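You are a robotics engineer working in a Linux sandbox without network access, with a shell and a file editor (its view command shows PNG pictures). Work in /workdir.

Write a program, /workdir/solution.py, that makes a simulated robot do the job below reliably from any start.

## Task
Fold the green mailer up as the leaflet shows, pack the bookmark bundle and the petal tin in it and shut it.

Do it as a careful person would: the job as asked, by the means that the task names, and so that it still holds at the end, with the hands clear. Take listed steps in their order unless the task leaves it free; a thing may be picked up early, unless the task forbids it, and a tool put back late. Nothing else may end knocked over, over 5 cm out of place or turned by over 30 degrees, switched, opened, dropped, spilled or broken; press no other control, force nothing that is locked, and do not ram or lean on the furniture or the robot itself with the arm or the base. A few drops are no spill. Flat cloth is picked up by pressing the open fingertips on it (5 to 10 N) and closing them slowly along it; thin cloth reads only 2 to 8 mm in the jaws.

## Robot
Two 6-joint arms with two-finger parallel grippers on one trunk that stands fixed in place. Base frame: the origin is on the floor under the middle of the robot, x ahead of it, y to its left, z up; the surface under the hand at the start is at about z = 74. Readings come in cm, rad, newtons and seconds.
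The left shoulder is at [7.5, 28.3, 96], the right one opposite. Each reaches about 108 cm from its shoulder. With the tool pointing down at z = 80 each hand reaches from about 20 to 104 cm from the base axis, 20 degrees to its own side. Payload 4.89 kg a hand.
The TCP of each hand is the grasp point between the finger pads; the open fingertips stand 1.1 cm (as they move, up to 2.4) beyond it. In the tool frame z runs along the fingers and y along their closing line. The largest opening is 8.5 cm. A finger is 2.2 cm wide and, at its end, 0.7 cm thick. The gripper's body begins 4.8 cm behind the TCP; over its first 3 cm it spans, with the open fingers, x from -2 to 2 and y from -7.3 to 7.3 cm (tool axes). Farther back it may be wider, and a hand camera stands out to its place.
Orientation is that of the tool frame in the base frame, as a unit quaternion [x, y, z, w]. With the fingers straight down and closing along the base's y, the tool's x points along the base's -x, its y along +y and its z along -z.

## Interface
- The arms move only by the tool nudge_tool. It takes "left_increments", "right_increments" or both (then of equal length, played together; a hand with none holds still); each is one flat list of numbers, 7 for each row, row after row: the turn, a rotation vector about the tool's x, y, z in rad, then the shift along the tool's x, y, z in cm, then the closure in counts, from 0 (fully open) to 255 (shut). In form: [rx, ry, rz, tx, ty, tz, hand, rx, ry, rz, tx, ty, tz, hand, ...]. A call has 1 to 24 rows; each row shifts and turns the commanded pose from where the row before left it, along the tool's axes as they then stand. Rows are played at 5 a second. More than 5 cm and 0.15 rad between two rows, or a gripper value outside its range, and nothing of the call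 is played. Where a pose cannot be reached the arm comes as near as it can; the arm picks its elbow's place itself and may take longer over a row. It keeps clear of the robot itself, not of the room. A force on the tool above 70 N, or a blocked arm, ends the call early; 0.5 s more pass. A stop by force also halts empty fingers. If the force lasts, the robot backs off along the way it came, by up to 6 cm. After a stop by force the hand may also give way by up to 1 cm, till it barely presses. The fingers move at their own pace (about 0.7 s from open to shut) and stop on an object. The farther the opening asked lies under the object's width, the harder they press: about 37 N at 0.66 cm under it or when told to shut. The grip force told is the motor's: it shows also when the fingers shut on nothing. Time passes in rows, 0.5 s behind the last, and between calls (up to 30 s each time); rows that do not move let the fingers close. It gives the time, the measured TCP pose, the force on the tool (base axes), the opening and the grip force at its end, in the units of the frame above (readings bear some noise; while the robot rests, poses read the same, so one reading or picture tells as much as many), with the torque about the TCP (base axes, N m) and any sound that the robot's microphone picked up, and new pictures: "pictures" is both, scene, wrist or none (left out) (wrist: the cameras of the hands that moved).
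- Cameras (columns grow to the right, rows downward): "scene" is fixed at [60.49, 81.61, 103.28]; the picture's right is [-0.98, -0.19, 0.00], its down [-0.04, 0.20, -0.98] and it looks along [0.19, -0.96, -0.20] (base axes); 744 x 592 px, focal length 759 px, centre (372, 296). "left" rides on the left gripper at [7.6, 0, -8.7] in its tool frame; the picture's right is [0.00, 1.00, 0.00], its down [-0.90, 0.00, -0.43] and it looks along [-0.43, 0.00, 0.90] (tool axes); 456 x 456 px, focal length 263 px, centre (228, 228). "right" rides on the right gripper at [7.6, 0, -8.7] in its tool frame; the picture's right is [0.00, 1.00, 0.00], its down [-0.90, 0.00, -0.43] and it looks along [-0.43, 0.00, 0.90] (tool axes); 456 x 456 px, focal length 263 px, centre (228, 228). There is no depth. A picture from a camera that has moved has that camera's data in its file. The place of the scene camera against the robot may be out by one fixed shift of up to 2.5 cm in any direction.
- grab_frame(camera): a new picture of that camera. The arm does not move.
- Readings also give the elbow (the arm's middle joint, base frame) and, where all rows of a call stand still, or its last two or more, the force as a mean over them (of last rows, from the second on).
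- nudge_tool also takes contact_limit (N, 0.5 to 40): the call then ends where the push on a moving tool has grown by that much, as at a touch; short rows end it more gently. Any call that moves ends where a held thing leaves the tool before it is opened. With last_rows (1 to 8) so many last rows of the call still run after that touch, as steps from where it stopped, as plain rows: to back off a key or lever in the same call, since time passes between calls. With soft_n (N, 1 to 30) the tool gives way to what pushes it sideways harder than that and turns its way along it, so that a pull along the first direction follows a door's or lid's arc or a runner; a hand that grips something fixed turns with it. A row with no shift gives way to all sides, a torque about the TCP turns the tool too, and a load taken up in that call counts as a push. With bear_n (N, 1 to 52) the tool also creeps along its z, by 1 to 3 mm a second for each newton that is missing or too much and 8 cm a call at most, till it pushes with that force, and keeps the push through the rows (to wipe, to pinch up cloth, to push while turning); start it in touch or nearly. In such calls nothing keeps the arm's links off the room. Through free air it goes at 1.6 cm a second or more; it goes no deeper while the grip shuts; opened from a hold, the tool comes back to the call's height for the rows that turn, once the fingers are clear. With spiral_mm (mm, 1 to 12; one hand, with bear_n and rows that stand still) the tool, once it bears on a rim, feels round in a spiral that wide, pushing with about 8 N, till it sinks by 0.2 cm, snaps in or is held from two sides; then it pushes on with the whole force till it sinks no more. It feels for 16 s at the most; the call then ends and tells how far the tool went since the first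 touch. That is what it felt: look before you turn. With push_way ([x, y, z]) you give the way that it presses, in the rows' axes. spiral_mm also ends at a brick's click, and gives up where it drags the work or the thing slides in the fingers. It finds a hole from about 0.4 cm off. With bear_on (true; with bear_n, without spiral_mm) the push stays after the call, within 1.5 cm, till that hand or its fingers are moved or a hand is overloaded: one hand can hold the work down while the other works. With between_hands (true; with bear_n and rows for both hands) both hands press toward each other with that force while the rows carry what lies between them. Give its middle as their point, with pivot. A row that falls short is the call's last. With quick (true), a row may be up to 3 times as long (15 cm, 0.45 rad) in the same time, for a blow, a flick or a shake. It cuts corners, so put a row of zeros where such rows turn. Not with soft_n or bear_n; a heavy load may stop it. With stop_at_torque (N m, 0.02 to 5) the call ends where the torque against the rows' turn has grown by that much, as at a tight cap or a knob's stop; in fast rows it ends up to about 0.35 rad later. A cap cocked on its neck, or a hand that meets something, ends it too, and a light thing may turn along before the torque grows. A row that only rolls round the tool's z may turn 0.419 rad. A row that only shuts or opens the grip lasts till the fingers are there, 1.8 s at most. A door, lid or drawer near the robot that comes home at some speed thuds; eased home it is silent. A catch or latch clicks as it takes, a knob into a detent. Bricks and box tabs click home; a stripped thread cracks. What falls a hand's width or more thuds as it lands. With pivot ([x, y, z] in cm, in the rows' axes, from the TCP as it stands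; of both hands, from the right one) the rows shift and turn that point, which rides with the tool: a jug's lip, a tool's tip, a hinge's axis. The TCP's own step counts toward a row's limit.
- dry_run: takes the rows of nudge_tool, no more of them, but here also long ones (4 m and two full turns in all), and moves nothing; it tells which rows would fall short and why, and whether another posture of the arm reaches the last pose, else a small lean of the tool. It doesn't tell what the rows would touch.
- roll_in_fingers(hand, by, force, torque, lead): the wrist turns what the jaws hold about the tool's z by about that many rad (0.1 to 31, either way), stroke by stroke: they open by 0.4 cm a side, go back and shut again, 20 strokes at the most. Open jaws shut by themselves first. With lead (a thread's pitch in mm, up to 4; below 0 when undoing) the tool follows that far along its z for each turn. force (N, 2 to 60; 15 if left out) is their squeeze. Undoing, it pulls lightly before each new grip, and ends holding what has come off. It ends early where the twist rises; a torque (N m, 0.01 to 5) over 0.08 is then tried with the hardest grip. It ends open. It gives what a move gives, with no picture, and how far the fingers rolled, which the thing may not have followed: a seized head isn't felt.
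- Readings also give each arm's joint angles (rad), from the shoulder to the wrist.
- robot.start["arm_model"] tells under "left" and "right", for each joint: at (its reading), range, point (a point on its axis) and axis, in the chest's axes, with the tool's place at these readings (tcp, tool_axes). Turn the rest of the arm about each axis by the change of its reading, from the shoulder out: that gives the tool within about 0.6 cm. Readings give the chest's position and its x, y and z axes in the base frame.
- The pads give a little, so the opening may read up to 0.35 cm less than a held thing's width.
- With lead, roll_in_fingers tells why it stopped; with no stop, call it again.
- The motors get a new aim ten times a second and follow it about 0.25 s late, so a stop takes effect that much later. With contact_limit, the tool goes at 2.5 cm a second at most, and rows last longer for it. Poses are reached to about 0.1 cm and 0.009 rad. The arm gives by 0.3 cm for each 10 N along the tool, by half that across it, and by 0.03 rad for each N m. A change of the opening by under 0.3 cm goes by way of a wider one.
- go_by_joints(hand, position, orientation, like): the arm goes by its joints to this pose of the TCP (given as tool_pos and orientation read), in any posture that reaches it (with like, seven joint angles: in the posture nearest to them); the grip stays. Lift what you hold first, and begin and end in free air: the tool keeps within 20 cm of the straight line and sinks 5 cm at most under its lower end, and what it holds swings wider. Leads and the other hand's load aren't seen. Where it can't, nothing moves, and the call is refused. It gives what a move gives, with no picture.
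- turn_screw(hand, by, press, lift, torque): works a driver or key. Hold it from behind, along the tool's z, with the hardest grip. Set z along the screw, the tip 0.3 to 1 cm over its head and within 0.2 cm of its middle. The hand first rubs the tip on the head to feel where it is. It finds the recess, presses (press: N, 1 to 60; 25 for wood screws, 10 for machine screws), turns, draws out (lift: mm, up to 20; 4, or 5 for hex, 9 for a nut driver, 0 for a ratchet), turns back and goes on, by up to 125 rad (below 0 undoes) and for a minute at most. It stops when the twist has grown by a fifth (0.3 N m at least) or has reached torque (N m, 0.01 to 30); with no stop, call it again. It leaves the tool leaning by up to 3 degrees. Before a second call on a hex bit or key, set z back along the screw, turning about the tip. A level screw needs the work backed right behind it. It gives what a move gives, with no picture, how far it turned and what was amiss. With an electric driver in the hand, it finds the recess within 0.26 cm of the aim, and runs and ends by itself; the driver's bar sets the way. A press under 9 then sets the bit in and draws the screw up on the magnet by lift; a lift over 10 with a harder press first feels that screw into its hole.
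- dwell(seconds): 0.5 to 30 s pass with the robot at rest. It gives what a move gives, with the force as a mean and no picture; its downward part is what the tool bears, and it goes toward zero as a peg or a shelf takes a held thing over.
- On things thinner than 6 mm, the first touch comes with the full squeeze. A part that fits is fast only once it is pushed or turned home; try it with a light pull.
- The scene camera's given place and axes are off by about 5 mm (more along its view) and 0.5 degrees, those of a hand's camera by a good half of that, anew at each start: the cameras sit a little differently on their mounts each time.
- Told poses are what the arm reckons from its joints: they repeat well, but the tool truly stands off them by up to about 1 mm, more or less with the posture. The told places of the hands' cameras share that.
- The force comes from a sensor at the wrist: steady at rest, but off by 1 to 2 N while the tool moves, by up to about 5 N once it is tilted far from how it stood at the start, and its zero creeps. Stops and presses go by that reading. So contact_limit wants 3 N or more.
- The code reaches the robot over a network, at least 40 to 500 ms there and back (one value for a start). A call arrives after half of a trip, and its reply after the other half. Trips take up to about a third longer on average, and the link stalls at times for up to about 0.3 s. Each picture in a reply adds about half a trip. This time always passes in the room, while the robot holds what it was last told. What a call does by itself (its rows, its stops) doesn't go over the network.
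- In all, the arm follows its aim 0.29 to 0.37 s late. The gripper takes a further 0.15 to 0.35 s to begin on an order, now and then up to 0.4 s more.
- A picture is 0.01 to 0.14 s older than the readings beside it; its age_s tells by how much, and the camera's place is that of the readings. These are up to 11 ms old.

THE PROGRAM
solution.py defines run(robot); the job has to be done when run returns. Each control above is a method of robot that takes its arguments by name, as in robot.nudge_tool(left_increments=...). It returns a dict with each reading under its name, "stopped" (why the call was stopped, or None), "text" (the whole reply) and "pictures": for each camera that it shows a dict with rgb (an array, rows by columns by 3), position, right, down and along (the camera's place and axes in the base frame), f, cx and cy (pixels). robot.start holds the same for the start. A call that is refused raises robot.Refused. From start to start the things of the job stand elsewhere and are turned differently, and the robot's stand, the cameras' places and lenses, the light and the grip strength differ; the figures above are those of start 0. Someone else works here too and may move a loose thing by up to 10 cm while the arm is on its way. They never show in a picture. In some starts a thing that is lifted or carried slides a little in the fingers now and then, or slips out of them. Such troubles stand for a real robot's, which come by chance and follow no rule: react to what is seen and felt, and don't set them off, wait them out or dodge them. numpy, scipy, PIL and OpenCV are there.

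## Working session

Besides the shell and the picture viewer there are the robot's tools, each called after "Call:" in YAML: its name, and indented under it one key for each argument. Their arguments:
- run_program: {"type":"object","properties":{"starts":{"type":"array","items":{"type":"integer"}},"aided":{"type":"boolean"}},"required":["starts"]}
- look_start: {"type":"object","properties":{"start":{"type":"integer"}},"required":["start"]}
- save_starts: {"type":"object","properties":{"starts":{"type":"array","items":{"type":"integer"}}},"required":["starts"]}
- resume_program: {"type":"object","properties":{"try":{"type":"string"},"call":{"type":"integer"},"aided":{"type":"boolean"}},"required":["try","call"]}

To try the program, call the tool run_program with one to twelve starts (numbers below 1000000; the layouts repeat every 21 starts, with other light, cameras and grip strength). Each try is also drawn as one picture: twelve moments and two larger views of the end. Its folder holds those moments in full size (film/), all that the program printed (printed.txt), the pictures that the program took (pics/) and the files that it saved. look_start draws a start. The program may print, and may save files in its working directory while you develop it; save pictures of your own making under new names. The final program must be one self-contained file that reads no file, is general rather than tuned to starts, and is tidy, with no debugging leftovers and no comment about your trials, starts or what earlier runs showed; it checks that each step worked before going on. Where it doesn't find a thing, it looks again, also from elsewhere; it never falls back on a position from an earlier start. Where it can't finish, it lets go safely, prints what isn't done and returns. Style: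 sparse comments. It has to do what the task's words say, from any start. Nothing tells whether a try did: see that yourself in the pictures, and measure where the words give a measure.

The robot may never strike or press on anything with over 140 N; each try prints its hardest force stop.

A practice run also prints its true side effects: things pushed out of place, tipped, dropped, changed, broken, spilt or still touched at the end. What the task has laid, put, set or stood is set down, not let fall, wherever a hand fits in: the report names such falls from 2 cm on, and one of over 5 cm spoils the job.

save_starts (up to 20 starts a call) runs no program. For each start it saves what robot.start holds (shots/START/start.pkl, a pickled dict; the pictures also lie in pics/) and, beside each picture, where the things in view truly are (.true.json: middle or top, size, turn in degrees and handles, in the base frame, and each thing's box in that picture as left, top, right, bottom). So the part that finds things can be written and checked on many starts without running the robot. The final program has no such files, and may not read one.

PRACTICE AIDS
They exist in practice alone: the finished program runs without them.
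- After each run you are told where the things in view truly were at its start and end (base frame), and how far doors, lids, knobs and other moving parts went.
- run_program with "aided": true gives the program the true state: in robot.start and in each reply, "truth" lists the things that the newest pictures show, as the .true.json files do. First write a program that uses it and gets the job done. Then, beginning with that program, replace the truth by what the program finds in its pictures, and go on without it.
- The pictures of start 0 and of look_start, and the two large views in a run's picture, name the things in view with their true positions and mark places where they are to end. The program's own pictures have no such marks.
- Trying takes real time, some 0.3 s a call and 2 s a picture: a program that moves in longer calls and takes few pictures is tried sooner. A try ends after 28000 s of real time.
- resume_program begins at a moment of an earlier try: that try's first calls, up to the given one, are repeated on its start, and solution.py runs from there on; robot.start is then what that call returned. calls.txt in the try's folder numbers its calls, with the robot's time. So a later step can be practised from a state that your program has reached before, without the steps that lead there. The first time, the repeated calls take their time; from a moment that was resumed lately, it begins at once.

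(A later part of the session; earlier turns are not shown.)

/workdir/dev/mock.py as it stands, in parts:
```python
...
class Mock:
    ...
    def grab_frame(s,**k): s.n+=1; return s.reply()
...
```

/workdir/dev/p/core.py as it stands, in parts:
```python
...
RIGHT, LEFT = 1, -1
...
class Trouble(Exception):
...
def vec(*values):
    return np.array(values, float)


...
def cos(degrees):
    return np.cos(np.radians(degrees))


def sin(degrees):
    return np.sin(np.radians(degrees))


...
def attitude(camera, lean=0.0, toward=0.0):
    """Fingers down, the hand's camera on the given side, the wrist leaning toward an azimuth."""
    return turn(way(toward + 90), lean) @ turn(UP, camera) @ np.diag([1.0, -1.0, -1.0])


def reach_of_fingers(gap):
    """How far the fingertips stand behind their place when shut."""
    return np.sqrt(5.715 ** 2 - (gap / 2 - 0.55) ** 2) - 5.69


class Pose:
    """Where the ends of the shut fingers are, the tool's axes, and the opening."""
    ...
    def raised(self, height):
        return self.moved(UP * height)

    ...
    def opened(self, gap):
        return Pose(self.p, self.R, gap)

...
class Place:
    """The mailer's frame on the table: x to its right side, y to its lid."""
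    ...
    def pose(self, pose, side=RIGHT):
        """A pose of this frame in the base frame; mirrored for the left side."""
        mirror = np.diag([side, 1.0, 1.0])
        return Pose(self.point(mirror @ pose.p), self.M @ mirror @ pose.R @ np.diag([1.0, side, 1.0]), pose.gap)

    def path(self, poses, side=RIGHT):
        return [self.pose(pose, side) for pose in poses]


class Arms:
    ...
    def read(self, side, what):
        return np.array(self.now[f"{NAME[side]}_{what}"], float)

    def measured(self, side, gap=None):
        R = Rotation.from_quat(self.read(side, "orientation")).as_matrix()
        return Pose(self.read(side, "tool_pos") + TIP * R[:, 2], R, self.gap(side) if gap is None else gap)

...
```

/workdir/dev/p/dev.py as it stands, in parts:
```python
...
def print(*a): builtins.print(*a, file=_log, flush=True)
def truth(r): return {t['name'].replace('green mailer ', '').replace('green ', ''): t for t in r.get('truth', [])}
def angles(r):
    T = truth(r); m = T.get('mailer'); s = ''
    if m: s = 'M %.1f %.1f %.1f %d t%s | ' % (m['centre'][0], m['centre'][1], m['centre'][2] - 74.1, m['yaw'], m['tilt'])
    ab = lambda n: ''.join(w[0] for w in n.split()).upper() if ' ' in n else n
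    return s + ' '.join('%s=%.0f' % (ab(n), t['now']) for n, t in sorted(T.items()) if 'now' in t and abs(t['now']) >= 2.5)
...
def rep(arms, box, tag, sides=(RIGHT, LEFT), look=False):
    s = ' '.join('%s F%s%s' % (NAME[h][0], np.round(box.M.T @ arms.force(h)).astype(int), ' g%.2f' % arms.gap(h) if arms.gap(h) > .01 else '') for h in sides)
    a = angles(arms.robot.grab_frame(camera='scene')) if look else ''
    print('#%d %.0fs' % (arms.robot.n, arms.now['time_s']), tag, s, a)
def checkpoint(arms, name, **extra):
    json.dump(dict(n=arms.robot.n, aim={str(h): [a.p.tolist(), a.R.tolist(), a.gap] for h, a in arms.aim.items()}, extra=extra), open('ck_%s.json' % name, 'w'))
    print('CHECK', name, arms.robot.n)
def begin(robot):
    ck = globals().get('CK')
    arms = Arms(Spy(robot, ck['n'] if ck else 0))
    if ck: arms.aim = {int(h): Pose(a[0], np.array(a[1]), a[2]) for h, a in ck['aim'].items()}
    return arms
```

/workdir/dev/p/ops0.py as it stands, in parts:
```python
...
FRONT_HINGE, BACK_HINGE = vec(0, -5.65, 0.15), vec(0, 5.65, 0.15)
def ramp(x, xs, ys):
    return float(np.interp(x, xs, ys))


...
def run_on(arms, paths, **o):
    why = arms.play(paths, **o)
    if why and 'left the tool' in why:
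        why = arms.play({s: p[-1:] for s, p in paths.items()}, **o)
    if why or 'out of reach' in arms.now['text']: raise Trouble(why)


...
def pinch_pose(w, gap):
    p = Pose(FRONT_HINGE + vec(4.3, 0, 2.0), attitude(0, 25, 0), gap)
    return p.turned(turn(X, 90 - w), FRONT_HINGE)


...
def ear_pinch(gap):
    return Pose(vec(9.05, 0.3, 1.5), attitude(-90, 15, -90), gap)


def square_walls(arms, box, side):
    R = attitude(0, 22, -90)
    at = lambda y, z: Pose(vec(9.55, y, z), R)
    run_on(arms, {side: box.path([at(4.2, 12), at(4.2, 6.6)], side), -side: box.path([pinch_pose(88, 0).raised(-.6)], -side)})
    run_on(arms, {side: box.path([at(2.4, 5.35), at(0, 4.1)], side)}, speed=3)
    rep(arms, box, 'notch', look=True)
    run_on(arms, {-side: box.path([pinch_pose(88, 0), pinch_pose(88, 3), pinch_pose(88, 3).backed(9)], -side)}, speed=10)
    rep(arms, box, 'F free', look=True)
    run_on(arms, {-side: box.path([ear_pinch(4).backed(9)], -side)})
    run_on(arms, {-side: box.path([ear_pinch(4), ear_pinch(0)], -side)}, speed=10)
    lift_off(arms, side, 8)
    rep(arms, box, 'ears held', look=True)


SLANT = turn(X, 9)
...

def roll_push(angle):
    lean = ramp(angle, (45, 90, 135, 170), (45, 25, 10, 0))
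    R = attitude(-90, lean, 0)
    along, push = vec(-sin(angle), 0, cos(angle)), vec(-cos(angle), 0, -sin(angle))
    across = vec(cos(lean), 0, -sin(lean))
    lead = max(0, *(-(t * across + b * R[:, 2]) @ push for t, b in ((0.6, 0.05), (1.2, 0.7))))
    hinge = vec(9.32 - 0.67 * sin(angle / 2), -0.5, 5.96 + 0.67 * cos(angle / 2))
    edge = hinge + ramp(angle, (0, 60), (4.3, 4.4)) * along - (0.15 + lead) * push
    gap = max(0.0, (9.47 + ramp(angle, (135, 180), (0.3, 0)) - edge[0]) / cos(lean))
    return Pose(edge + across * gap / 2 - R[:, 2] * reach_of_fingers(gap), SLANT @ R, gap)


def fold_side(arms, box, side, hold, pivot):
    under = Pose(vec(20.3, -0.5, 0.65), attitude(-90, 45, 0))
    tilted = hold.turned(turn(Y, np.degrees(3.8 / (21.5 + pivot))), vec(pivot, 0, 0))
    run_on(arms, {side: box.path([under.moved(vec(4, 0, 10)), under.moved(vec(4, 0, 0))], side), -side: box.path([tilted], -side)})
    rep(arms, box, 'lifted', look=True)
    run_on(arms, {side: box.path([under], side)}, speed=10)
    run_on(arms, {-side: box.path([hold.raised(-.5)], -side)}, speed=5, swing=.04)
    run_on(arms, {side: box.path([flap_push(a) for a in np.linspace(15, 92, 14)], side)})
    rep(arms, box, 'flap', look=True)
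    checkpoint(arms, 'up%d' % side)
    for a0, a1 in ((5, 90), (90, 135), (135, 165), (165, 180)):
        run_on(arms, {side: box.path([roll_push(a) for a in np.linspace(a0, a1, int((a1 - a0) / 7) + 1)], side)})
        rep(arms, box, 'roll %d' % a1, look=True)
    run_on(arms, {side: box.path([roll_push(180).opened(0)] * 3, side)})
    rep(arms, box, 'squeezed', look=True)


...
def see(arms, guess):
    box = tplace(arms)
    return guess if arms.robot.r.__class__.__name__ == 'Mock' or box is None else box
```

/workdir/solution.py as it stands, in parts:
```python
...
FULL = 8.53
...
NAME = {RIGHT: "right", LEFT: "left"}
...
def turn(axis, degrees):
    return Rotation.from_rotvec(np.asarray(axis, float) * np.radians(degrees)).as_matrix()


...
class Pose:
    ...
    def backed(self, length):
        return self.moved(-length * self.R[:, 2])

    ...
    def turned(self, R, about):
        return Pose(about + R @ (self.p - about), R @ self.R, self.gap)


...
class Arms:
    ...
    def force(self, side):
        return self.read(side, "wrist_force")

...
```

```bash
cd /workdir; dev/last 260
```

```text
[8.98 -0.6 1.58]
#98 219s leaned z=2.41 r F[3 0 -2] g1.25 l F[0 2 2] g0.33 
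 M 70.3 -0.3 0.2 -86 t1 | FW=91 LBE=90 LFE=88 RFE=90 RIW=113 ROW=90 RWT=63
#100 221s seat 1.9 z=1.96 r F[2 0 0] g1.25 l F[0 1 1] g0.33 
 M 70.2 -0.3 0.1 -87 t0 | FW=91 LBE=90 LFE=89 RFE=90 RIW=113 ROW=90 RWT=64
#102 222s seat 1.5 z=1.58 r F[2 1 -1] g1.25 l F[2 1 2] g0.33 
 M 70.0 -0.3 0.1 -88 t0 | FW=91 LBE=89 LFE=89 RFE=90 RIW=112 ROW=90 RWT=65
#104 223s seat 1.1 z=1.14 r F[2 1 -1] g1.19 l F[1 0 1] g0.33 
 M 69.9 -0.3 0.1 -89 t0 | BW=90 FW=91 LBE=89 LFE=89 RFE=90 RIW=112 ROW=90 RWT=65
#107 226s left open z=2.26 r F[3 2 -2] g1.25 l F[0 1 1] g3.00 
 M 69.9 -0.3 0.3 -89 t2 | BW=82 FW=91 LBE=85 LFE=85 RFE=90 RIW=112 ROW=90 RWT=63
#109 228s seat 1.5 z=1.62 r F[4 2 1] g1.29 l F[0 0 1] g3.00 
 M 69.9 -0.3 0.0 -89 t0 | BW=82 FW=89 LBE=85 LFE=85 RFE=90 RIW=113 ROW=90 RWT=63
#111 229s seat 1.1 z=1.19 r F[4 2 1] g1.29 l F[0 0 1] g3.00 
 M 69.9 -0.3 0.0 -89 t0 | BW=82 FW=82 LBE=85 LFE=85 RFE=90 RIW=114 ROW=90 RWT=63
#113 230s seat 0.8 z=0.92 r F[3 2 1] g1.25 l F[0 0 1] g3.00 
 M 69.9 -0.4 0.0 -89 t0 | BW=82 FW=82 LBE=85 LFE=85 RFE=90 RIW=114 ROW=90 RWT=62
#115 236s squeezed z=0.89 r F[3 2 2] g0.92 l F[0 0 1] g3.00 
 M 69.9 -0.2 0.0 -90 t0 | BW=82 FW=82 LBE=85 LFE=85 RFE=90 RIW=117 ROW=90 RWT=63
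CHECK S1c 116
```

```bash
cd /workdir; ls runs/023*/pics/*.png | tail -3; ls runs/023*/film; python3 -c "
import cv2,glob
f=sorted(glob.glob('runs/023*/pics/*right.png'))
a=[cv2.resize(cv2.imread(f[i]),None,fx=1.4,fy=1.4,interpolation=cv2.INTER_CUBIC) for i in (-6,-1)]
import numpy as np
im=np.hstack(a); im=(255*(im/255.)**.6).astype('uint8'); cv2.imwrite('tmp/a.png',im)"
```

```text
runs/023_start4/pics/143_right.png
runs/023_start4/pics/145_right.png
runs/023_start4/pics/147_right.png
00_217s.png
01_217s.png
02_217s.png
03_217s.png
04_217s.png
05_217s.png
06_229s.png
07_229s.png
08_229s.png
09_229s.png
10_237s.png
11_237s.png
```

View /workdir/tmp/a.png

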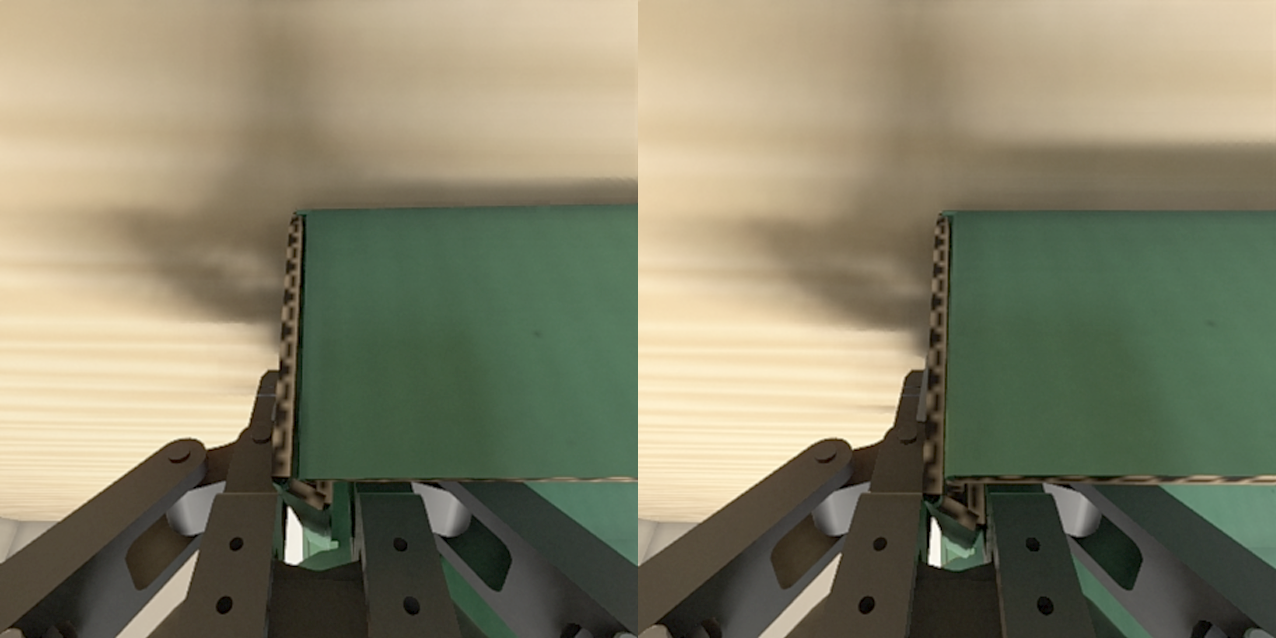

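```bash
cd /workdir/dev; cat > ../tmp/e.py <<'EOF'


def run(robot):
    arms = begin(robot)
    try:
        box = Place(69.7, -0.2, -90)
        a = arms.aim[RIGHT]
        seat = lambda z, g=1.2: box.pose(Pose(vec(8.98, 3.0, z), attitude(-90, 46, -90), g))
        def both(tag):
            rep(arms, box, tag + ' z=%.2f' % (arms.measured(RIGHT).p[2] - 74))
            print('    ', angles(arms.robot.grab_frame(camera='right')))
        run_on(arms, {RIGHT: [a.opened(1.4)] * 3 + [a.opened(1.4).raised(1.5), seat(2.8, 1.4)]}, speed=6, swing=.08)
        both('leaned')
        for z in (2.3, 1.9, 1.5, 1.2):
            run_on(arms, {RIGHT: [seat(z)] * 2}, speed=2)
            both('seat %.1f' % z)
        run_on(arms, {RIGHT: [seat(1.2, 0)] * 3}, speed=2)
        both('squeezed')
        checkpoint(arms, 'S1d')
        run_on(arms, {RIGHT: [seat(1.2, 2)] * 3}, speed=2)
        both('open')
        run_on(arms, {RIGHT: [seat(2.8, 2)] * 3}, speed=4)
        both('up')
    except Trouble as t:
        print('TROUBLE', t)
EOF
./mk "core dev ops0" tmp/e.py 023 S1c
```

```text
resume 023_start4 116
```

Call:
resume_program:
  try: "023_start4"
  call: 116
  aided: true

```text
start 4: the program ran to its end; ended at 251 s after 16 calls; force stops 0; side effects: gift mailer right side is still touched; gift mailer right roll is still touched; gift mailer right inner is still touched; picture: runs/024_start4/film.png
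truly, at the start (base frame, cm): green mailer middle [71.0, -3.9, 74.1], turned -75.0 degrees; bookmark bundle middle [91.1, 27.3, 74.8], turned -129.0 degrees; green mailer inside top [71.4, -3.8, 74.3], turned -75.0 degrees; petal tin middle [95.1, -18.8, 74.9], turned -4.0 degrees; green mailer right front ear middle [65.9, -17.2, 74.1], turned to -0.0 degrees (shut 90.0, open 0.0); green mailer front wall middle [62.7, -6.2, 74.1], turned to 0.0 degrees (shut 90.0, open 0.0); green mailer right outer wall middle [74.2, -15.8, 74.1], turned to -0.0 degrees (shut 90.0, open 0.0); green mailer right wall top middle [75.0, -18.9, 74.1], turned to 0.0 degrees (shut 90.0, open 0.0); green mailer right inner wall middle [75.9, -21.9, 74.1], turned to 0.0 degrees (shut 90.0, open 0.0); green mailer right back ear middle [82.1, -12.8, 74.1], turned to 0.0 degrees (shut 90.0, open 0.0); green mailer left front ear middle [59.8, 4.9, 74.1], turned to -0.0 degrees (shut 90.0, open 0.0); green mailer back wall middle [79.2, -1.7, 74.1], turned to -0.0 degrees (shut 90.0, open 0.0); green mailer left inner wall middle [66.1, 14.1, 74.1], turned to 0.0 degrees (shut 90.0, open 0.0); green mailer left outer wall middle [67.7, 7.9, 74.1], turned to -0.0 degrees (shut 90.0, open 0.0); green mailer left wall top middle [66.9, 11.0, 74.1], turned to 0.0 degrees (shut 90.0, open 0.0); green mailer left back ear middle [76.1, 9.3, 74.1], turned to 0.0 degrees (shut 90.0, open 0.0)
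truly, at the end (base frame, cm): green mailer middle [71.5, -0.7, 75.1], turned -90.0 degrees; bookmark bundle middle [91.1, 27.3, 74.8], turned -129.0 degrees; green mailer inside top [71.8, -0.7, 75.3], turned -90.0 degrees; petal tin middle [95.1, -18.8, 74.9], turned -4.0 degrees; green mailer right inner wall middle [71.0, -8.8, 78.5], turned to 106.6 degrees (shut 90.0, open 0.0); green mailer right outer wall middle [71.1, -10.0, 78.2], turned to 89.4 degrees (shut 90.0, open 0.0); green mailer left front ear middle [67.6, 8.6, 77.6], turned to 84.7 degrees (shut 90.0, open 0.0); green mailer right wall top middle [70.7, -9.7, 81.2], turned to 61.6 degrees (shut 90.0, open 0.0); green mailer right front ear middle [67.5, -9.7, 77.9], turned to 89.4 degrees (shut 90.0, open 0.0); green mailer left outer wall middle [71.6, 11.5, 74.8], turned to 0.4 degrees (shut 90.0, open 0.0); green mailer left back ear middle [74.8, 8.5, 78.3], turned to 84.5 degrees (shut 90.0, open 0.0); green mailer left wall top middle [71.6, 14.8, 74.8], turned to 0.6 degrees (shut 90.0, open 0.0); green mailer left inner wall middle [71.6, 17.9, 74.8], turned to 0.4 degrees (shut 90.0, open 0.0); green mailer front wall middle [65.1, -0.6, 77.2], turned to 81.4 degrees (shut 90.0, open 0.0); green mailer back wall middle [77.2, -0.7, 78.6], turned to 81.5 degrees (shut 90.0, open 0.0); green mailer right lid wing middle [77.5, -10.8, 87.3], turned to 0.2 degrees (shut 90.0, open 0.0)
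truly, parts that move: green mailer right front ear turns from 90 (shut) to 0 (open) degrees: -0 at the start, -0 to 89.8 on the way, 89.4 at the end; green mailer front wall turns from 90 (shut) to 0 (open) degrees: 0 at the start, 0 to 91.3 on the way, 81.4 at the end; green mailer right outer wall turns from 90 (shut) to 0 (open) degrees: -0 at the start, -0 to 90.3 on the way, 89.4 at the end; green mailer right wall top turns from 90 (shut) to 0 (open) degrees: 0 at the start, 0 to 69.4 on the way, 61.6 at the end; green mailer right inner wall turns from 90 (shut) to 0 (open) degrees: 0 at the start, 0 to 116.8 on the way, 106.6 at the end; green mailer right back ear turns from 90 (shut) to 0 (open) degrees: 0 at the start, 0 to 0 on the way, 0 at the end; green mailer left front ear turns from 90 (shut) to 0 (open) degrees: -0 at the start, -0 to 90.2 on the way, 84.7 at the end; green mailer back wall turns from 90 (shut) to 0 (open) degrees: -0 at the start, -0 to 90.5 on the way, 81.5 at the end
```

```bash
cd /workdir; dev/last 260
```

```text
#117 239s leaned z=2.86 r F[4 2 -2] g1.49 l F[0 0 1] g3.00 
 M 71.6 -0.5 1.4 -89 t11 | BW=82 FW=82 LBE=85 LFE=85 RFE=90 RIW=114 ROW=90 RWT=60
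#119 241s seat 2.3 z=2.39 r F[3 3 0] g1.19 l F[0 0 1] g3.00 
 M 71.5 -0.3 1.1 -89 t11 | BW=82 FW=82 LBE=85 LFE=85 RFE=90 RIW=116 ROW=90 RWT=61
#121 242s seat 1.9 z=2.34 r F[5 5 8] g1.19 l F[0 0 1] g3.00 
 M 71.5 -0.3 1.1 -89 t11 | BW=82 FW=82 LBE=85 LFE=85 RFE=90 RIW=115 ROW=90 RWT=62
#123 243s seat 1.5 z=2.23 r F[4 5 16] g1.19 l F[0 0 1] g3.00 
 M 71.5 -0.3 1.1 -89 t11 | BW=82 FW=82 LBE=85 LFE=85 RFE=90 RIW=112 ROW=90 RWT=65
#125 245s seat 1.2 z=2.16 r F[5 4 20] g1.19 l F[0 0 1] g3.00 
 M 71.5 -0.3 1.0 -89 t10 | BW=82 FW=82 LBE=85 LFE=85 RFE=90 RIW=110 ROW=90 RWT=68
#127 246s squeezed z=2.15 r F[6 4 20] g1.06 l F[0 0 1] g3.00 
 M 71.3 -0.2 1.1 -88 t10 | BW=82 FW=82 LBE=85 LFE=85 RFE=90 RIW=112 ROW=90 RWT=68
CHECK S1d 128
#129 249s open z=2.23 r F[4 4 1] g1.95 l F[0 0 0] g3.00 
 M 71.3 -0.3 0.9 -88 t9 | BW=82 FW=82 LBE=85 LFE=85 RFE=90 RIW=108 ROW=90 RWT=66
#131 250s up z=2.84 r F[4 2 -2] g2.01 l F[0 0 1] g3.00 
 M 71.5 -0.7 1.0 -90 t6 | BW=82 FW=81 LBE=84 LFE=85 RFE=89 RIW=107 ROW=89 RWT=62
```

```bash
cd /workdir/dev; python3 - <<'EOF'
s=open('p/ops0.py').read()
a=s.index('def roll_push'); b=s.index('def fold_side')
s=s[:a]+'''def roll_push(angle, r=4.4, top=None):
    top = min(0.8 * angle, 90) if top is None else top
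    lean = ramp(angle, (45, 90, 135, 170), (45, 25, 10, 0))
    R = attitude(-90, lean, 0)
    along, push = vec(-sin(angle), 0, cos(angle)), vec(-cos(angle), 0, -sin(angle))
    across = vec(cos(lean), 0, -sin(lean))
    lead = max(0, *(-(t * across + b * R[:, 2]) @ push for t, b in ((0.6, 0.05), (1.2, 0.7))))
    hinge = vec(9.32 - 0.67 * sin(top), -0.5, 5.96 + 0.67 * cos(top))
    edge = hinge + r * along - (0.15 + lead) * push
    gap = max(0.0, (9.47 + ramp(angle, (135, 180), (0.3, 0)) - edge[0]) / cos(lean))
    return Pose(edge + across * gap / 2 - R[:, 2] * reach_of_fingers(gap), SLANT @ R, gap)


'''+s[b:]
open('p/ops0.py','w').write(s)
EOF
cat > ../tmp/e.py <<'EOF'


def run(robot):
    arms = begin(robot)
    try:
        box = Place(69.7, -0.2, -90)
        side = RIGHT
        def go(tag, poses, **o):
            run_on(arms, {side: box.path(poses, side)}, **o)
            rep(arms, box, tag, look=True)
        go('80', [roll_push(a) for a in np.linspace(5, 80, 11)])
        go('near', [roll_push(a, r, a - 12) for a, r in zip(np.linspace(80, 95, 5), np.linspace(4.4, 1.4, 5))], speed=8)
        go('105', [roll_push(105, 1.4, 95)] * 2, speed=8)
        go('120', [roll_push(120, 1.4, 108)] * 2, speed=8)
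        go('far', [roll_push(105, r, 90) for r in (2, 3, 4.4)], speed=8)
        for a0, a1 in ((105, 135), (135, 160), (160, 170), (170, 180)):
            go('roll %d' % a1, [roll_push(a) for a in np.linspace(a0, a1, int((a1 - a0) / 6) + 1)])
        go('squeezed', [roll_push(180).opened(0)] * 3)
        checkpoint(arms, 'S1')
        go('open', [roll_push(180).opened(2.2)] * 3)
    except Trouble as t:
        print('TROUBLE', t)
EOF
./mk "core dev ops0" tmp/e.py 019 up1
```

```text
resume 019_start4 86
```

Call:
resume_program:
  try: "019_start4"
  call: 86
  aided: true

```text
start 4: the program ran to its end; ended at 236 s after 23 calls; force stops 0; side effects: gift mailer left front ear is still touched; gift mailer left back ear is still touched; gift mailer right side is still touched; gift mailer right inner is still touched; picture: runs/025_start4/film.png
truly, at the start (base frame, cm): green mailer middle [71.0, -3.9, 74.1], turned -75.0 degrees; bookmark bundle middle [91.1, 27.3, 74.8], turned -129.0 degrees; green mailer inside top [71.4, -3.8, 74.3], turned -75.0 degrees; petal tin middle [95.1, -18.8, 74.9], turned -4.0 degrees; green mailer right front ear middle [65.9, -17.2, 74.1], turned to -0.0 degrees (shut 90.0, open 0.0); green mailer front wall middle [62.7, -6.2, 74.1], turned to 0.0 degrees (shut 90.0, open 0.0); green mailer right outer wall middle [74.2, -15.8, 74.1], turned to -0.0 degrees (shut 90.0, open 0.0); green mailer right wall top middle [75.0, -18.9, 74.1], turned to 0.0 degrees (shut 90.0, open 0.0); green mailer right inner wall middle [75.9, -21.9, 74.1], turned to 0.0 degrees (shut 90.0, open 0.0); green mailer right back ear middle [82.1, -12.8, 74.1], turned to 0.0 degrees (shut 90.0, open 0.0); green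 mailer left front ear middle [59.8, 4.9, 74.1], turned to -0.0 degrees (shut 90.0, open 0.0); green mailer back wall middle [79.2, -1.7, 74.1], turned to -0.0 degrees (shut 90.0, open 0.0); green mailer left inner wall middle [66.1, 14.1, 74.1], turned to 0.0 degrees (shut 90.0, open 0.0); green mailer left outer wall middle [67.7, 7.9, 74.1], turned to -0.0 degrees (shut 90.0, open 0.0); green mailer left wall top middle [66.9, 11.0, 74.1], turned to 0.0 degrees (shut 90.0, open 0.0); green mailer left back ear middle [76.1, 9.3, 74.1], turned to 0.0 degrees (shut 90.0, open 0.0)
truly, at the end (base frame, cm): green mailer middle [69.6, -0.2, 74.2], turned -91.0 degrees; bookmark bundle middle [91.1, 27.3, 74.8], turned -129.0 degrees; green mailer inside top [70.0, -0.2, 74.3], turned -91.0 degrees; petal tin middle [95.1, -18.8, 74.9], turned -4.0 degrees; green mailer right wall top middle [69.5, -9.4, 79.9], turned to 95.2 degrees (shut 90.0, open 0.0); green mailer right outer wall middle [69.5, -9.6, 77.1], turned to 87.3 degrees (shut 90.0, open 0.0); green mailer right inner wall middle [69.5, -6.4, 78.9], turned to 17.9 degrees (shut 90.0, open 0.0); green mailer left front ear middle [66.6, 8.8, 76.9], turned to 90.7 degrees (shut 90.0, open 0.0); green mailer right front ear middle [66.4, -9.1, 76.9], turned to 89.4 degrees (shut 90.0, open 0.0); green mailer left back ear middle [72.9, 8.8, 76.9], turned to 90.5 degrees (shut 90.0, open 0.0); green mailer right back ear middle [72.7, -9.2, 76.9], turned to 89.4 degrees (shut 90.0, open 0.0); green mailer left outer wall middle [69.7, 12.1, 74.2], turned to 0.8 degrees (shut 90.0, open 0.0); green mailer left wall top middle [69.8, 15.3, 74.2], turned to 0.4 degrees (shut 90.0, open 0.0); green mailer right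 lid wing middle [75.1, -10.5, 85.5], turned to 0.2 degrees (shut 90.0, open 0.0); green mailer left lid wing middle [75.3, 10.1, 85.5], turned to 0.1 degrees (shut 90.0, open 0.0); green mailer front wall middle [64.0, -0.1, 77.0], turned to 91.3 degrees (shut 90.0, open 0.0)
truly, parts that move: green mailer right front ear turns from 90 (shut) to 0 (open) degrees: -0 at the start, -0 to 89.5 on the way, 89.4 at the end; green mailer front wall turns from 90 (shut) to 0 (open) degrees: 0 at the start, 0 to 92.3 on the way, 91.3 at the end; green mailer right outer wall turns from 90 (shut) to 0 (open) degrees: -0 at the start, -0 to 89.8 on the way, 87.3 at the end; green mailer right wall top turns from 90 (shut) to 0 (open) degrees: 0 at the start, 0 to 95.2 on the way, 95.2 at the end; green mailer right inner wall turns from 90 (shut) to 0 (open) degrees: 0 at the start, 0 to 19.8 on the way, 17.9 at the end; green mailer right back ear turns from 90 (shut) to 0 (open) degrees: 0 at the start, 0 to 89.5 on the way, 89.4 at the end; green mailer left front ear turns from 90 (shut) to 0 (open) degrees: -0 at the start, -0 to 91.6 on the way, 90.7 at the end; green mailer back wall turns from 90 (shut) to 0 (open) degrees: -0 at the start, -0 to 91.4 on the way, 90.9 at the end
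```

```bash
cd /workdir; dev/last 260
```

```text
#88 207s 80 r F[1 3 0] g6.24 l F[0 0 9] g0.33 M 69.7 -0.2 0.0 -90 t0 | FW=92 LBE=91 LFE=91 RBE=90 RFE=90 RIW=12 ROW=90 RWT=68
 #89 NOTE stopped in row 5 (right hand): the held thing left the tool; the commanded pose is now the measured one
#91 210s near r F[1 0 4] g2.81 l F[0 1 1] g0.26 M 69.7 -0.2 0.0 -90 t0 | LBE=90 LFE=90 RBE=89 RFE=89 RIW=12 ROW=86 RWT=82
#93 212s 105 r F[-1 -2 12] g2.77 l F[0 1 0] g0.26 M 69.7 -0.2 0.0 -90 t0 | LBE=90 LFE=90 RBE=89 RFE=89 RIW=12 ROW=86 RWT=82
#95 214s 120 r F[-1 -2 19] g2.67 l F[1 2 0] g0.26 M 69.7 -0.2 0.0 -90 t0 | LBE=90 LFE=90 RBE=89 RFE=89 RIW=12 ROW=86 RWT=82
#97 216s far r F[-1 2 9] g6.20 l F[0 1 0] g0.33 M 69.6 -0.1 0.0 -91 t0 | FW=92 LBE=91 LFE=91 RBE=89 RFE=89 RIW=13 ROW=87 RWT=81
#99 218s roll 135 r F[6 2 9] g4.85 l F[-2 0 0] g0.33 M 69.6 -0.1 0.0 -91 t0 | FW=92 LBE=91 LFE=91 RBE=89 RFE=89 RIW=11 ROW=87 RWT=81
#101 220s roll 160 r F[8 1 12] g3.56 l F[-3 0 0] g0.33 M 69.6 0.0 0.0 -91 t0 | FW=91 LBE=91 LFE=92 RBE=89 RFE=89 RIW=16 ROW=86 RWT=94
#103 222s roll 170 r F[4 1 12] g3.56 l F[-2 0 1] g0.33 M 69.6 0.0 0.0 -91 t0 | FW=91 LBE=91 LFE=92 RBE=89 RFE=89 RIW=20 ROW=87 RWT=94
#105 223s roll 180 r F[-4 1 13] g3.56 l F[-1 0 2] g0.33 M 69.6 -0.1 0.1 -91 t0 | FW=91 LBE=91 LFE=91 RBE=89 RFE=89 RIW=20 ROW=87 RWT=94
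#107 229s squeezed r F[-2 1 14] g3.53 l F[-1 0 2] g0.33 M 69.6 -0.1 0.0 -91 t0 | FW=91 LBE=91 LFE=91 RBE=89 RFE=89 RIW=20 ROW=87 RWT=94
CHECK S1 107
#109 236s open r F[2 0 1] g3.53 l F[-1 -1 3] g0.33 M 69.6 -0.2 0.0 -91 t0 | FW=91 LBE=90 LFE=91 RBE=89 RFE=89 RIW=18 ROW=87 RWT=95
```

```bash
cd /workdir/dev; python3 - <<'EOF'
s=open('p/ops0.py').read()
a=s.index('def square_walls'); b=s.index('SLANT = ')
s=s[:a]+'''def brace_pose(w, roll):
    R = turn(X, -roll) @ attitude(180, 77, 0)
    corner = R @ vec(-1.1, FULL / 2, reach_of_fingers(FULL))
    pose = Pose(vec(7.9, 5.98, 3.45) - corner, R, FULL)
    return pose.turned(turn(X, w - 87), BACK_HINGE)


def square_walls(arms, box, side, w=87):
    run_on(arms, {side: box.path([brace_pose(47, 22).backed(9).raised(8), brace_pose(47, 22).backed(9)], side), -side: box.path([pinch_pose(w, 0).raised(-.5)], -side)})
    run_on(arms, {side: box.path([brace_pose(47, 22)] + [brace_pose(a, 22) for a in np.linspace(47, w, 8)], side)}, speed=10)
    rep(arms, box, 'B up', look=True)
    for roll in (14, 12, 10):
        run_on(arms, {side: box.path([brace_pose(w, roll)] * 2, side)}, swing=.05)
        rep(arms, box, 'roll %d' % roll, look=True)
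        if arms.force(side)[2] > 8: break
    arms.robot.grab_frame(camera=NAME[side])
    run_on(arms, {-side: box.path([pinch_pose(w, 0), pinch_pose(w, 3), pinch_pose(w, 3).backed(9)], -side)}, speed=10)
    rep(arms, box, 'F free', look=True)
    run_on(arms, {-side: box.path([ear_pinch(4).backed(9)], -side)})
    run_on(arms, {-side: box.path([ear_pinch(4), ear_pinch(0)], -side)}, speed=10)
    rep(arms, box, 'ears pinched', look=True)
    run_on(arms, {side: box.path([brace_pose(w - 6, 20), brace_pose(w - 6, 20).backed(9), brace_pose(w - 6, 20).backed(9).raised(8)], side)}, speed=10)
    rep(arms, box, 'ears held', look=True)


'''+s[b:]
open('p/ops0.py','w').write(s)
EOF
cat > ../tmp/e.py <<'EOF'


def run(robot):
    arms = begin(robot)
    try:
        box = Place(69.7, -0.2, -90)
        square_walls(arms, box, RIGHT)
        box = see(arms, box)
        checkpoint(arms, 'SQ')
        fold_side(arms, box, RIGHT, ear_pinch(0), 21.5)
        checkpoint(arms, 'S1')
    except Trouble as t:
        print('TROUBLE', t)
EOF
./mk "core dev ops0" tmp/e.py 019 E2; python3 mock.py 69.7 -.2 -90; cd ..; python3 -c "
from solution import *
import builtins
for r in (22,14,12,10):
    p=brace_pose(87,r); builtins.print(r,p.p+p.R@vec(-1.1,-4.265,-2.85),p.p+p.R@vec(-1.1,-5.5,-2.85))"; rm -f log.txt
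```

```text
resume 019_start4 70
  call 71 left+right 24 rows: sing 0.38
  call 72 left+right 4 rows: sing 0.37
  call 73 right 13 rows: low 0.4 sing 0.25
  call 75 right 4 rows: sing 0.24
  call 77 right 2 rows: sing 0.24
  call 79 right 2 rows: sing 0.24
  call 87 right 11 rows: sing 0.25
  call 90 left+right 20 rows: sing 0.36
calls 105 time 45
22 [ 9.36 -1.8   6.96] [ 9.36 -2.95  7.42]
14 [ 9.36 -2.21  5.84] [ 9.36 -3.41  6.14]
12 [ 9.36 -2.29  5.55] [ 9.36 -3.5   5.81]
10 [ 9.36 -2.36  5.26] [ 9.36 -3.58  5.48]
```

```bash
cd /workdir/dev; sed -i 's/brace_pose(47, 22)/brace_pose(51, 18)/g; s/brace_pose(a, 22) for a in np.linspace(47/brace_pose(a, 18) for a in np.linspace(51/' p/ops0.py; ./mk "core dev ops0" tmp/e.py 019 E2; python3 mock.py 69.7 -.2 -90
```

```text
resume 019_start4 70
  call 71 left+right 24 rows: sing 0.37
  call 72 left+right 3 rows: sing 0.37
  call 73 right 13 rows: sing 0.25
  call 75 right 3 rows: sing 0.24
  call 77 right 2 rows: sing 0.24
  call 79 right 2 rows: sing 0.24
  call 87 right 11 rows: sing 0.25
  call 90 left+right 20 rows: sing 0.36
calls 105 time 44
```

Call:
resume_program:
  try: "019_start4"
  call: 70
  aided: true

```text
start 4: the program ran to its end; ended at 230 s after 35 calls; force stops 0; side effects: gift mailer right front ear is still touched; gift mailer left back ear is still touched; gift mailer left front ear is still touched; picture: runs/026_start4/film.png
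truly, at the start (base frame, cm): green mailer middle [71.0, -3.9, 74.1], turned -75.0 degrees; bookmark bundle middle [91.1, 27.3, 74.8], turned -129.0 degrees; green mailer inside top [71.4, -3.8, 74.3], turned -75.0 degrees; petal tin middle [95.1, -18.8, 74.9], turned -4.0 degrees; green mailer right front ear middle [65.9, -17.2, 74.1], turned to -0.0 degrees (shut 90.0, open 0.0); green mailer front wall middle [62.7, -6.2, 74.1], turned to 0.0 degrees (shut 90.0, open 0.0); green mailer right outer wall middle [74.2, -15.8, 74.1], turned to -0.0 degrees (shut 90.0, open 0.0); green mailer right wall top middle [75.0, -18.9, 74.1], turned to 0.0 degrees (shut 90.0, open 0.0); green mailer right inner wall middle [75.9, -21.9, 74.1], turned to 0.0 degrees (shut 90.0, open 0.0); green mailer right back ear middle [82.1, -12.8, 74.1], turned to 0.0 degrees (shut 90.0, open 0.0); green mailer left front ear middle [59.8, 4.9, 74.1], turned to -0.0 degrees (shut 90.0, open 0.0); green mailer back wall middle [79.2, -1.7, 74.1], turned to -0.0 degrees (shut 90.0, open 0.0); green mailer left inner wall middle [66.1, 14.1, 74.1], turned to 0.0 degrees (shut 90.0, open 0.0); green mailer left outer wall middle [67.7, 7.9, 74.1], turned to -0.0 degrees (shut 90.0, open 0.0); green mailer left wall top middle [66.9, 11.0, 74.1], turned to 0.0 degrees (shut 90.0, open 0.0); green mailer left back ear middle [76.1, 9.3, 74.1], turned to 0.0 degrees (shut 90.0, open 0.0)
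truly, at the end (base frame, cm): green mailer middle [69.8, -0.8, 74.1], turned -85.0 degrees; bookmark bundle middle [91.1, 27.3, 74.8], turned -129.0 degrees; green mailer inside top [70.2, -0.8, 74.3], turned -85.0 degrees; petal tin middle [95.1, -18.8, 74.9], turned -4.0 degrees; green mailer right front ear middle [66.1, -9.1, 77.5], turned to 114.9 degrees (shut 90.0, open 0.0); green mailer left back ear middle [73.2, 8.8, 77.6], turned to 83.0 degrees (shut 90.0, open 0.0); green mailer left outer wall middle [68.7, 11.4, 74.2], turned to 0.1 degrees (shut 90.0, open 0.0); green mailer left front ear middle [64.8, 8.0, 77.6], turned to 83.8 degrees (shut 90.0, open 0.0); green mailer left wall top middle [68.4, 14.6, 74.2], turned to -0.0 degrees (shut 90.0, open 0.0); green mailer right outer wall middle [70.8, -13.0, 74.2], turned to 0.1 degrees (shut 90.0, open 0.0); green mailer right back ear middle [74.8, -9.7, 77.6], turned to 83.4 degrees (shut 90.0, open 0.0); green mailer front wall middle [63.3, -1.4, 76.9], turned to 71.7 degrees (shut 90.0, open 0.0); green mailer right wall top middle [71.1, -16.3, 74.2], turned to -0.2 degrees (shut 90.0, open 0.0); green mailer left inner wall middle [68.2, 17.8, 74.2], turned to -0.0 degrees (shut 90.0, open 0.0); green mailer back wall middle [76.3, -0.3, 76.9], turned to 71.5 degrees (shut 90.0, open 0.0); green mailer left lid wing middle [78.1, 10.3, 84.9], turned to 0.1 degrees (shut 90.0, open 0.0)
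truly, parts that move: green mailer right front ear turns from 90 (shut) to 0 (open) degrees: -0 at the start, -0 to 126.4 on the way, 114.9 at the end; green mailer front wall turns from 90 (shut) to 0 (open) degrees: 0 at the start, 0 to 87.4 on the way, 71.7 at the end; green mailer right outer wall turns from 90 (shut) to 0 (open) degrees: -0 at the start, -0.4 to 0.2 on the way, 0.1 at the end; green mailer right wall top turns from 90 (shut) to 0 (open) degrees: 0 at the start, -0.2 to 0 on the way, -0.2 at the end; green mailer right inner wall turns from 90 (shut) to 0 (open) degrees: 0 at the start, 0 to 0.8 on the way, 0.3 at the end; green mailer right back ear turns from 90 (shut) to 0 (open) degrees: 0 at the start, 0 to 83.5 on the way, 83.4 at the end; green mailer left front ear turns from 90 (shut) to 0 (open) degrees: -0 at the start, -0 to 84.9 on the way, 83.8 at the end; green mailer back wall turns from 90 (shut) to 0 (open) degrees: -0 at the start, -0 to 84.6 on the way, 71.5 at the end
```

```bash
cd /workdir; dev/last 260
```

```text
#74 186s B up r F[1 3 -4] g8.51 l F[-1 -1 7] g0.33 M 69.7 -0.2 0.1 -90 t0 | BW=83 FW=87 LBE=85 LFE=85 RBE=84 RFE=86
#76 187s roll 14 r F[1 2 -5] g8.51 l F[-1 -1 7] g0.33 M 69.7 -0.2 0.1 -90 t0 | BW=85 FW=87 LBE=85 LFE=85 RBE=84 RFE=86
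#78 188s roll 12 r F[0 2 -3] g8.51 l F[-1 -1 7] g0.33 M 69.7 -0.2 0.1 -90 t0 | BW=85 FW=87 LBE=85 LFE=85 RBE=84 RFE=86
#80 189s roll 10 r F[2 3 -1] g8.51 l F[-1 -1 8] g0.33 M 69.7 -0.2 0.1 -90 t0 | BW=84 FW=87 LBE=85 LFE=85 RBE=84 RFE=86
#83 192s F free r F[1 2 -5] g8.51 l F[-1 0 0] g3.00 M 68.9 -0.1 0.0 -93 t0 | BW=73 FW=75 LBE=85 LFE=85 RBE=84 RFE=84
#86 199s ears pinched r F[0 2 -4] g8.51 l F[1 1 1] g0.33 M 68.6 0.1 0.0 -94 t0 | BW=68 FW=71 LBE=92 LFE=85 RBE=84 RFE=84
#88 202s ears held r F[1 1 -4] g8.51 l F[1 1 1] g0.26 M 68.8 0.0 0.0 -93 t0 | BW=68 FW=71 LBE=92 LFE=85 RBE=84
 #89 look M 68.8 0.0 0.0 -93 t0 | BW=68 FW=71 LBE=92 LFE=85 RBE=84
CHECK SQ 89
#91 207s lifted r F[0 2 -2] l F[0 0 0] g0.26 M 70.1 -0.9 0.6 -82 t5 | BW=63 FW=71 LBE=77 LFE=85 RFE=84
#95 213s flap r F[0 1 -3] l F[0 0 6] g0.33 M 70.1 -0.8 0.0 -83 t0 | BW=71 FW=71 LBE=83 LFE=85 RBE=83 RFE=84
CHECK up1 95
#97 217s roll 90 r F[0 2 2] g6.40 l F[0 0 6] g0.33 M 70.1 -0.8 0.0 -83 t0 | BW=71 FW=70 LBE=83 LFE=84 RBE=83 RFE=114
#99 220s roll 135 r F[0 1 3] g4.92 l F[0 0 6] g0.33 M 70.1 -0.8 0.0 -83 t0 | BW=71 FW=70 LBE=83 LFE=84 RBE=83 RFE=126
#101 222s roll 165 r F[0 4 12] g3.83 l F[0 0 6] g0.33 M 69.9 -0.8 0.0 -84 t0 | BW=71 FW=71 LBE=84 LFE=84 RBE=83 RFE=121
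#103 224s roll 180 r F[-1 5 16] g3.80 l F[0 1 6] g0.33 M 69.8 -0.8 0.0 -85 t0 | BW=71 FW=72 LBE=83 LFE=84 RBE=83 RFE=115
#105 230s squeezed r F[0 5 15] g3.80 l F[1 1 6] g0.33 M 69.8 -0.8 0.0 -85 t0 | BW=72 FW=72 LBE=83 LFE=84 RBE=83 RFE=115
CHECK S1 105
```

```bash
cd /workdir/dev; python3 - <<'EOF'
s=open('p/ops0.py').read()
s=s.replace('vec(7.9, 5.98, 3.45)','vec(7.9, 5.85, 3.45)')
s=s.replace('''    for roll in (14, 12, 10):
        run_on(arms, {side: box.path([brace_pose(w, roll)] * 2, side)}, swing=.05)
        rep(arms, box, 'roll %d' % roll, look=True)
        if arms.force(side)[2] > 8: break
''','''    free = arms.force(side)[2]
    for d in (0, .3, .55, .8, 1.05):
        run_on(arms, {side: box.path([brace_pose(w, 12).raised(-d)] * 2, side)}, swing=.05, speed=3)
        rep(arms, box, 'down %.2f' % d, look=True)
        if arms.force(side)[2] > free + 10: break
''')
s=s.replace('''    rep(arms, box, 'F free', look=True)
    run_on(arms, {-side: box.path([ear_pinch(4)''','''    rep(arms, box, 'F free', look=True)
    if truth(arms.robot.last).get('front wall', {'now': 87})['now'] < 82: raise Trouble('F slipped')
    run_on(arms, {-side: box.path([ear_pinch(4)''')
open('p/ops0.py','w').write(s)
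EOF
./mk "core dev ops0" tmp/e.py 019 E2
```

```text
resume 019_start4 70
```

Call:
resume_program:
  try: "019_start4"
  call: 70
  aided: true

```text
start 4: the program ran to its end; ended at 228 s after 37 calls; force stops 0; side effects: gift mailer left front ear is still touched; gift mailer left back ear is still touched; gift mailer right side is still touched; gift mailer right inner is still touched; picture: runs/027_start4/film.png
truly, at the start (base frame, cm): green mailer middle [71.0, -3.9, 74.1], turned -75.0 degrees; bookmark bundle middle [91.1, 27.3, 74.8], turned -129.0 degrees; green mailer inside top [71.4, -3.8, 74.3], turned -75.0 degrees; petal tin middle [95.1, -18.8, 74.9], turned -4.0 degrees; green mailer right front ear middle [65.9, -17.2, 74.1], turned to -0.0 degrees (shut 90.0, open 0.0); green mailer front wall middle [62.7, -6.2, 74.1], turned to 0.0 degrees (shut 90.0, open 0.0); green mailer right outer wall middle [74.2, -15.8, 74.1], turned to -0.0 degrees (shut 90.0, open 0.0); green mailer right wall top middle [75.0, -18.9, 74.1], turned to 0.0 degrees (shut 90.0, open 0.0); green mailer right inner wall middle [75.9, -21.9, 74.1], turned to 0.0 degrees (shut 90.0, open 0.0); green mailer right back ear middle [82.1, -12.8, 74.1], turned to 0.0 degrees (shut 90.0, open 0.0); green mailer left front ear middle [59.8, 4.9, 74.1], turned to -0.0 degrees (shut 90.0, open 0.0); green mailer back wall middle [79.2, -1.7, 74.1], turned to -0.0 degrees (shut 90.0, open 0.0); green mailer left inner wall middle [66.1, 14.1, 74.1], turned to 0.0 degrees (shut 90.0, open 0.0); green mailer left outer wall middle [67.7, 7.9, 74.1], turned to -0.0 degrees (shut 90.0, open 0.0); green mailer left wall top middle [66.9, 11.0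, 74.1], turned to 0.0 degrees (shut 90.0, open 0.0); green mailer left back ear middle [76.1, 9.3, 74.1], turned to 0.0 degrees (shut 90.0, open 0.0)
truly, at the end (base frame, cm): green mailer middle [69.2, -0.4, 74.1], turned -91.0 degrees; bookmark bundle middle [91.1, 27.3, 74.8], turned -129.0 degrees; green mailer inside top [69.6, -0.4, 74.3], turned -91.0 degrees; petal tin middle [95.1, -18.8, 74.9], turned -4.0 degrees; green mailer right inner wall middle [69.0, -8.7, 77.6], turned to 118.9 degrees (shut 90.0, open 0.0); green mailer right outer wall middle [69.0, -9.7, 77.1], turned to 90.0 degrees (shut 90.0, open 0.0); green mailer right wall top middle [69.0, -9.4, 80.2], turned to 50.9 degrees (shut 90.0, open 0.0); green mailer right front ear middle [65.9, -9.3, 76.8], turned to 89.6 degrees (shut 90.0, open 0.0); green mailer left front ear middle [66.3, 8.7, 76.8], turned to 88.6 degrees (shut 90.0, open 0.0); green mailer left back ear middle [73.2, 8.6, 77.4], turned to 88.4 degrees (shut 90.0, open 0.0); green mailer right back ear middle [72.8, -9.5, 77.4], turned to 89.5 degrees (shut 90.0, open 0.0); green mailer left outer wall middle [69.4, 11.9, 74.2], turned to 0.9 degrees (shut 90.0, open 0.0); green mailer left wall top middle [69.5, 15.1, 74.2], turned to 0.4 degrees (shut 90.0, open 0.0); green mailer left inner wall middle [69.5, 18.3, 74.3], turned to 0.2 degrees (shut 90.0, open 0.0); green mailer front wall middle [63.6, -0.3, 77.0], turned to 91.6 degrees (shut 90.0, open 0.0); green mailer back wall middle [75.5, -0.5, 77.0], turned to 77.0 degrees (shut 90.0, open 0.0)
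truly, parts that move: green mailer right front ear turns from 90 (shut) to 0 (open) degrees: -0 at the start, -0 to 95.7 on the way, 89.6 at the end; green mailer front wall turns from 90 (shut) to 0 (open) degrees: 0 at the start, 0 to 92.4 on the way, 91.6 at the end; green mailer right outer wall turns from 90 (shut) to 0 (open) degrees: -0 at the start, -0 to 90.6 on the way, 90 at the end; green mailer right wall top turns from 90 (shut) to 0 (open) degrees: 0 at the start, 0 to 66.6 on the way, 50.9 at the end; green mailer right inner wall turns from 90 (shut) to 0 (open) degrees: 0 at the start, 0 to 119 on the way, 118.9 at the end; green mailer right back ear turns from 90 (shut) to 0 (open) degrees: 0 at the start, 0 to 97.1 on the way, 89.5 at the end; green mailer left front ear turns from 90 (shut) to 0 (open) degrees: -0 at the start, -0 to 90.9 on the way, 88.6 at the end; green mailer back wall turns from 90 (shut) to 0 (open) degrees: -0 at the start, -0 to 86.3 on the way, 77 at the end
```

```bash
cd /workdir; dev/last 260
```

```text
#74 186s B up r F[1 2 -5] g8.51 l F[-1 -1 7] g0.33 M 69.7 -0.2 0.1 -90 t0 | BW=86 FW=87 LBE=85 LFE=85 RBE=84 RFE=86
#76 187s down 0.00 r F[1 3 -4] g8.51 l F[-1 -1 7] g0.33 M 69.7 -0.2 0.1 -90 t0 | BW=86 FW=87 LBE=85 LFE=85 RBE=84 RFE=86
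#78 188s down 0.30 r F[1 3 -1] g8.51 l F[0 -1 6] g0.33 M 69.7 -0.2 0.0 -90 t0 | BW=86 FW=87 LBE=85 LFE=85 RBE=84 RFE=86
#80 190s down 0.55 r F[2 4 4] g8.51 l F[-1 0 7] g0.33 M 69.7 -0.2 0.0 -90 t0 | BW=85 FW=87 LBE=85 LFE=85 RBE=84 RFE=87
#82 191s down 0.80 r F[1 4 9] g8.51 l F[0 1 6] g0.26 M 69.7 -0.2 0.1 -90 t0 | BW=85 FW=88 LBE=85 LFE=85 RBE=84 RFE=86
#85 194s F free r F[1 2 2] g8.51 l F[-1 0 0] g3.00 M 69.3 -0.2 0.0 -91 t0 | BW=76 FW=92 LBE=85 LFE=85 RBE=84 RFE=86
#88 200s ears pinched r F[0 2 0] g8.51 l F[2 0 1] g0.33 M 69.2 -0.3 0.0 -92 t0 | BW=75 FW=92 LBE=88 LFE=89 RBE=84 RFE=86
#90 203s ears held r F[1 1 -5] g8.51 l F[1 0 1] g0.33 M 69.4 -0.2 0.1 -91 t0 | BW=75 FW=92 LBE=90 LFE=90 RBE=84
 #91 look M 69.4 -0.2 0.1 -91 t0 | BW=75 FW=92 LBE=90 LFE=90 RBE=84
CHECK SQ 91
#93 208s lifted r F[0 1 -3] l F[0 1 0] g0.33 M 69.1 -0.1 1.9 -91 t5 | BW=75 FW=92 LBE=90 LFE=90 RFE=85
#97 214s flap r F[2 2 -4] l F[0 -1 10] g0.26 M 69.1 -0.2 0.1 -92 t0 | FW=92 LBE=91 LFE=91 RBE=88 RFE=89 RIW=6 ROW=86 RWT=6
CHECK up1 97
#99 219s roll 90 r F[0 1 1] g6.11 l F[-1 -1 10] g0.26 M 69.1 -0.2 0.0 -92 t0 | BW=75 FW=92 LBE=90 LFE=91 RBE=97 RFE=90 RIW=25 ROW=89
#101 222s roll 135 r F[0 1 3] g4.46 l F[0 1 10] g0.26 M 69.1 -0.2 0.0 -92 t0 | BW=75 FW=92 LBE=90 LFE=90 RBE=94 RFE=96 RIW=88 ROW=91
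#103 224s roll 165 r F[-4 -2 11] g2.81 l F[0 1 9] g0.26 M 69.1 -0.2 0.0 -92 t0 | BW=75 FW=92 LBE=90 LFE=90 RBE=89 RFE=90 RIW=112 ROW=90
#105 225s roll 180 r F[-7 -1 10] g2.28 l F[1 -1 8] g0.33 M 69.2 -0.4 0.0 -91 t0 | BW=76 FW=92 LBE=88 LFE=89 RBE=90 RFE=90 RIW=118 ROW=90
#107 228s squeezed r F[1 1 8] g1.65 l F[2 -1 7] g0.33 M 69.2 -0.4 0.0 -91 t0 | BW=77 FW=92 LBE=88 LFE=89 RBE=90 RFE=90 RIW=119 ROW=90
CHECK S1 107
```

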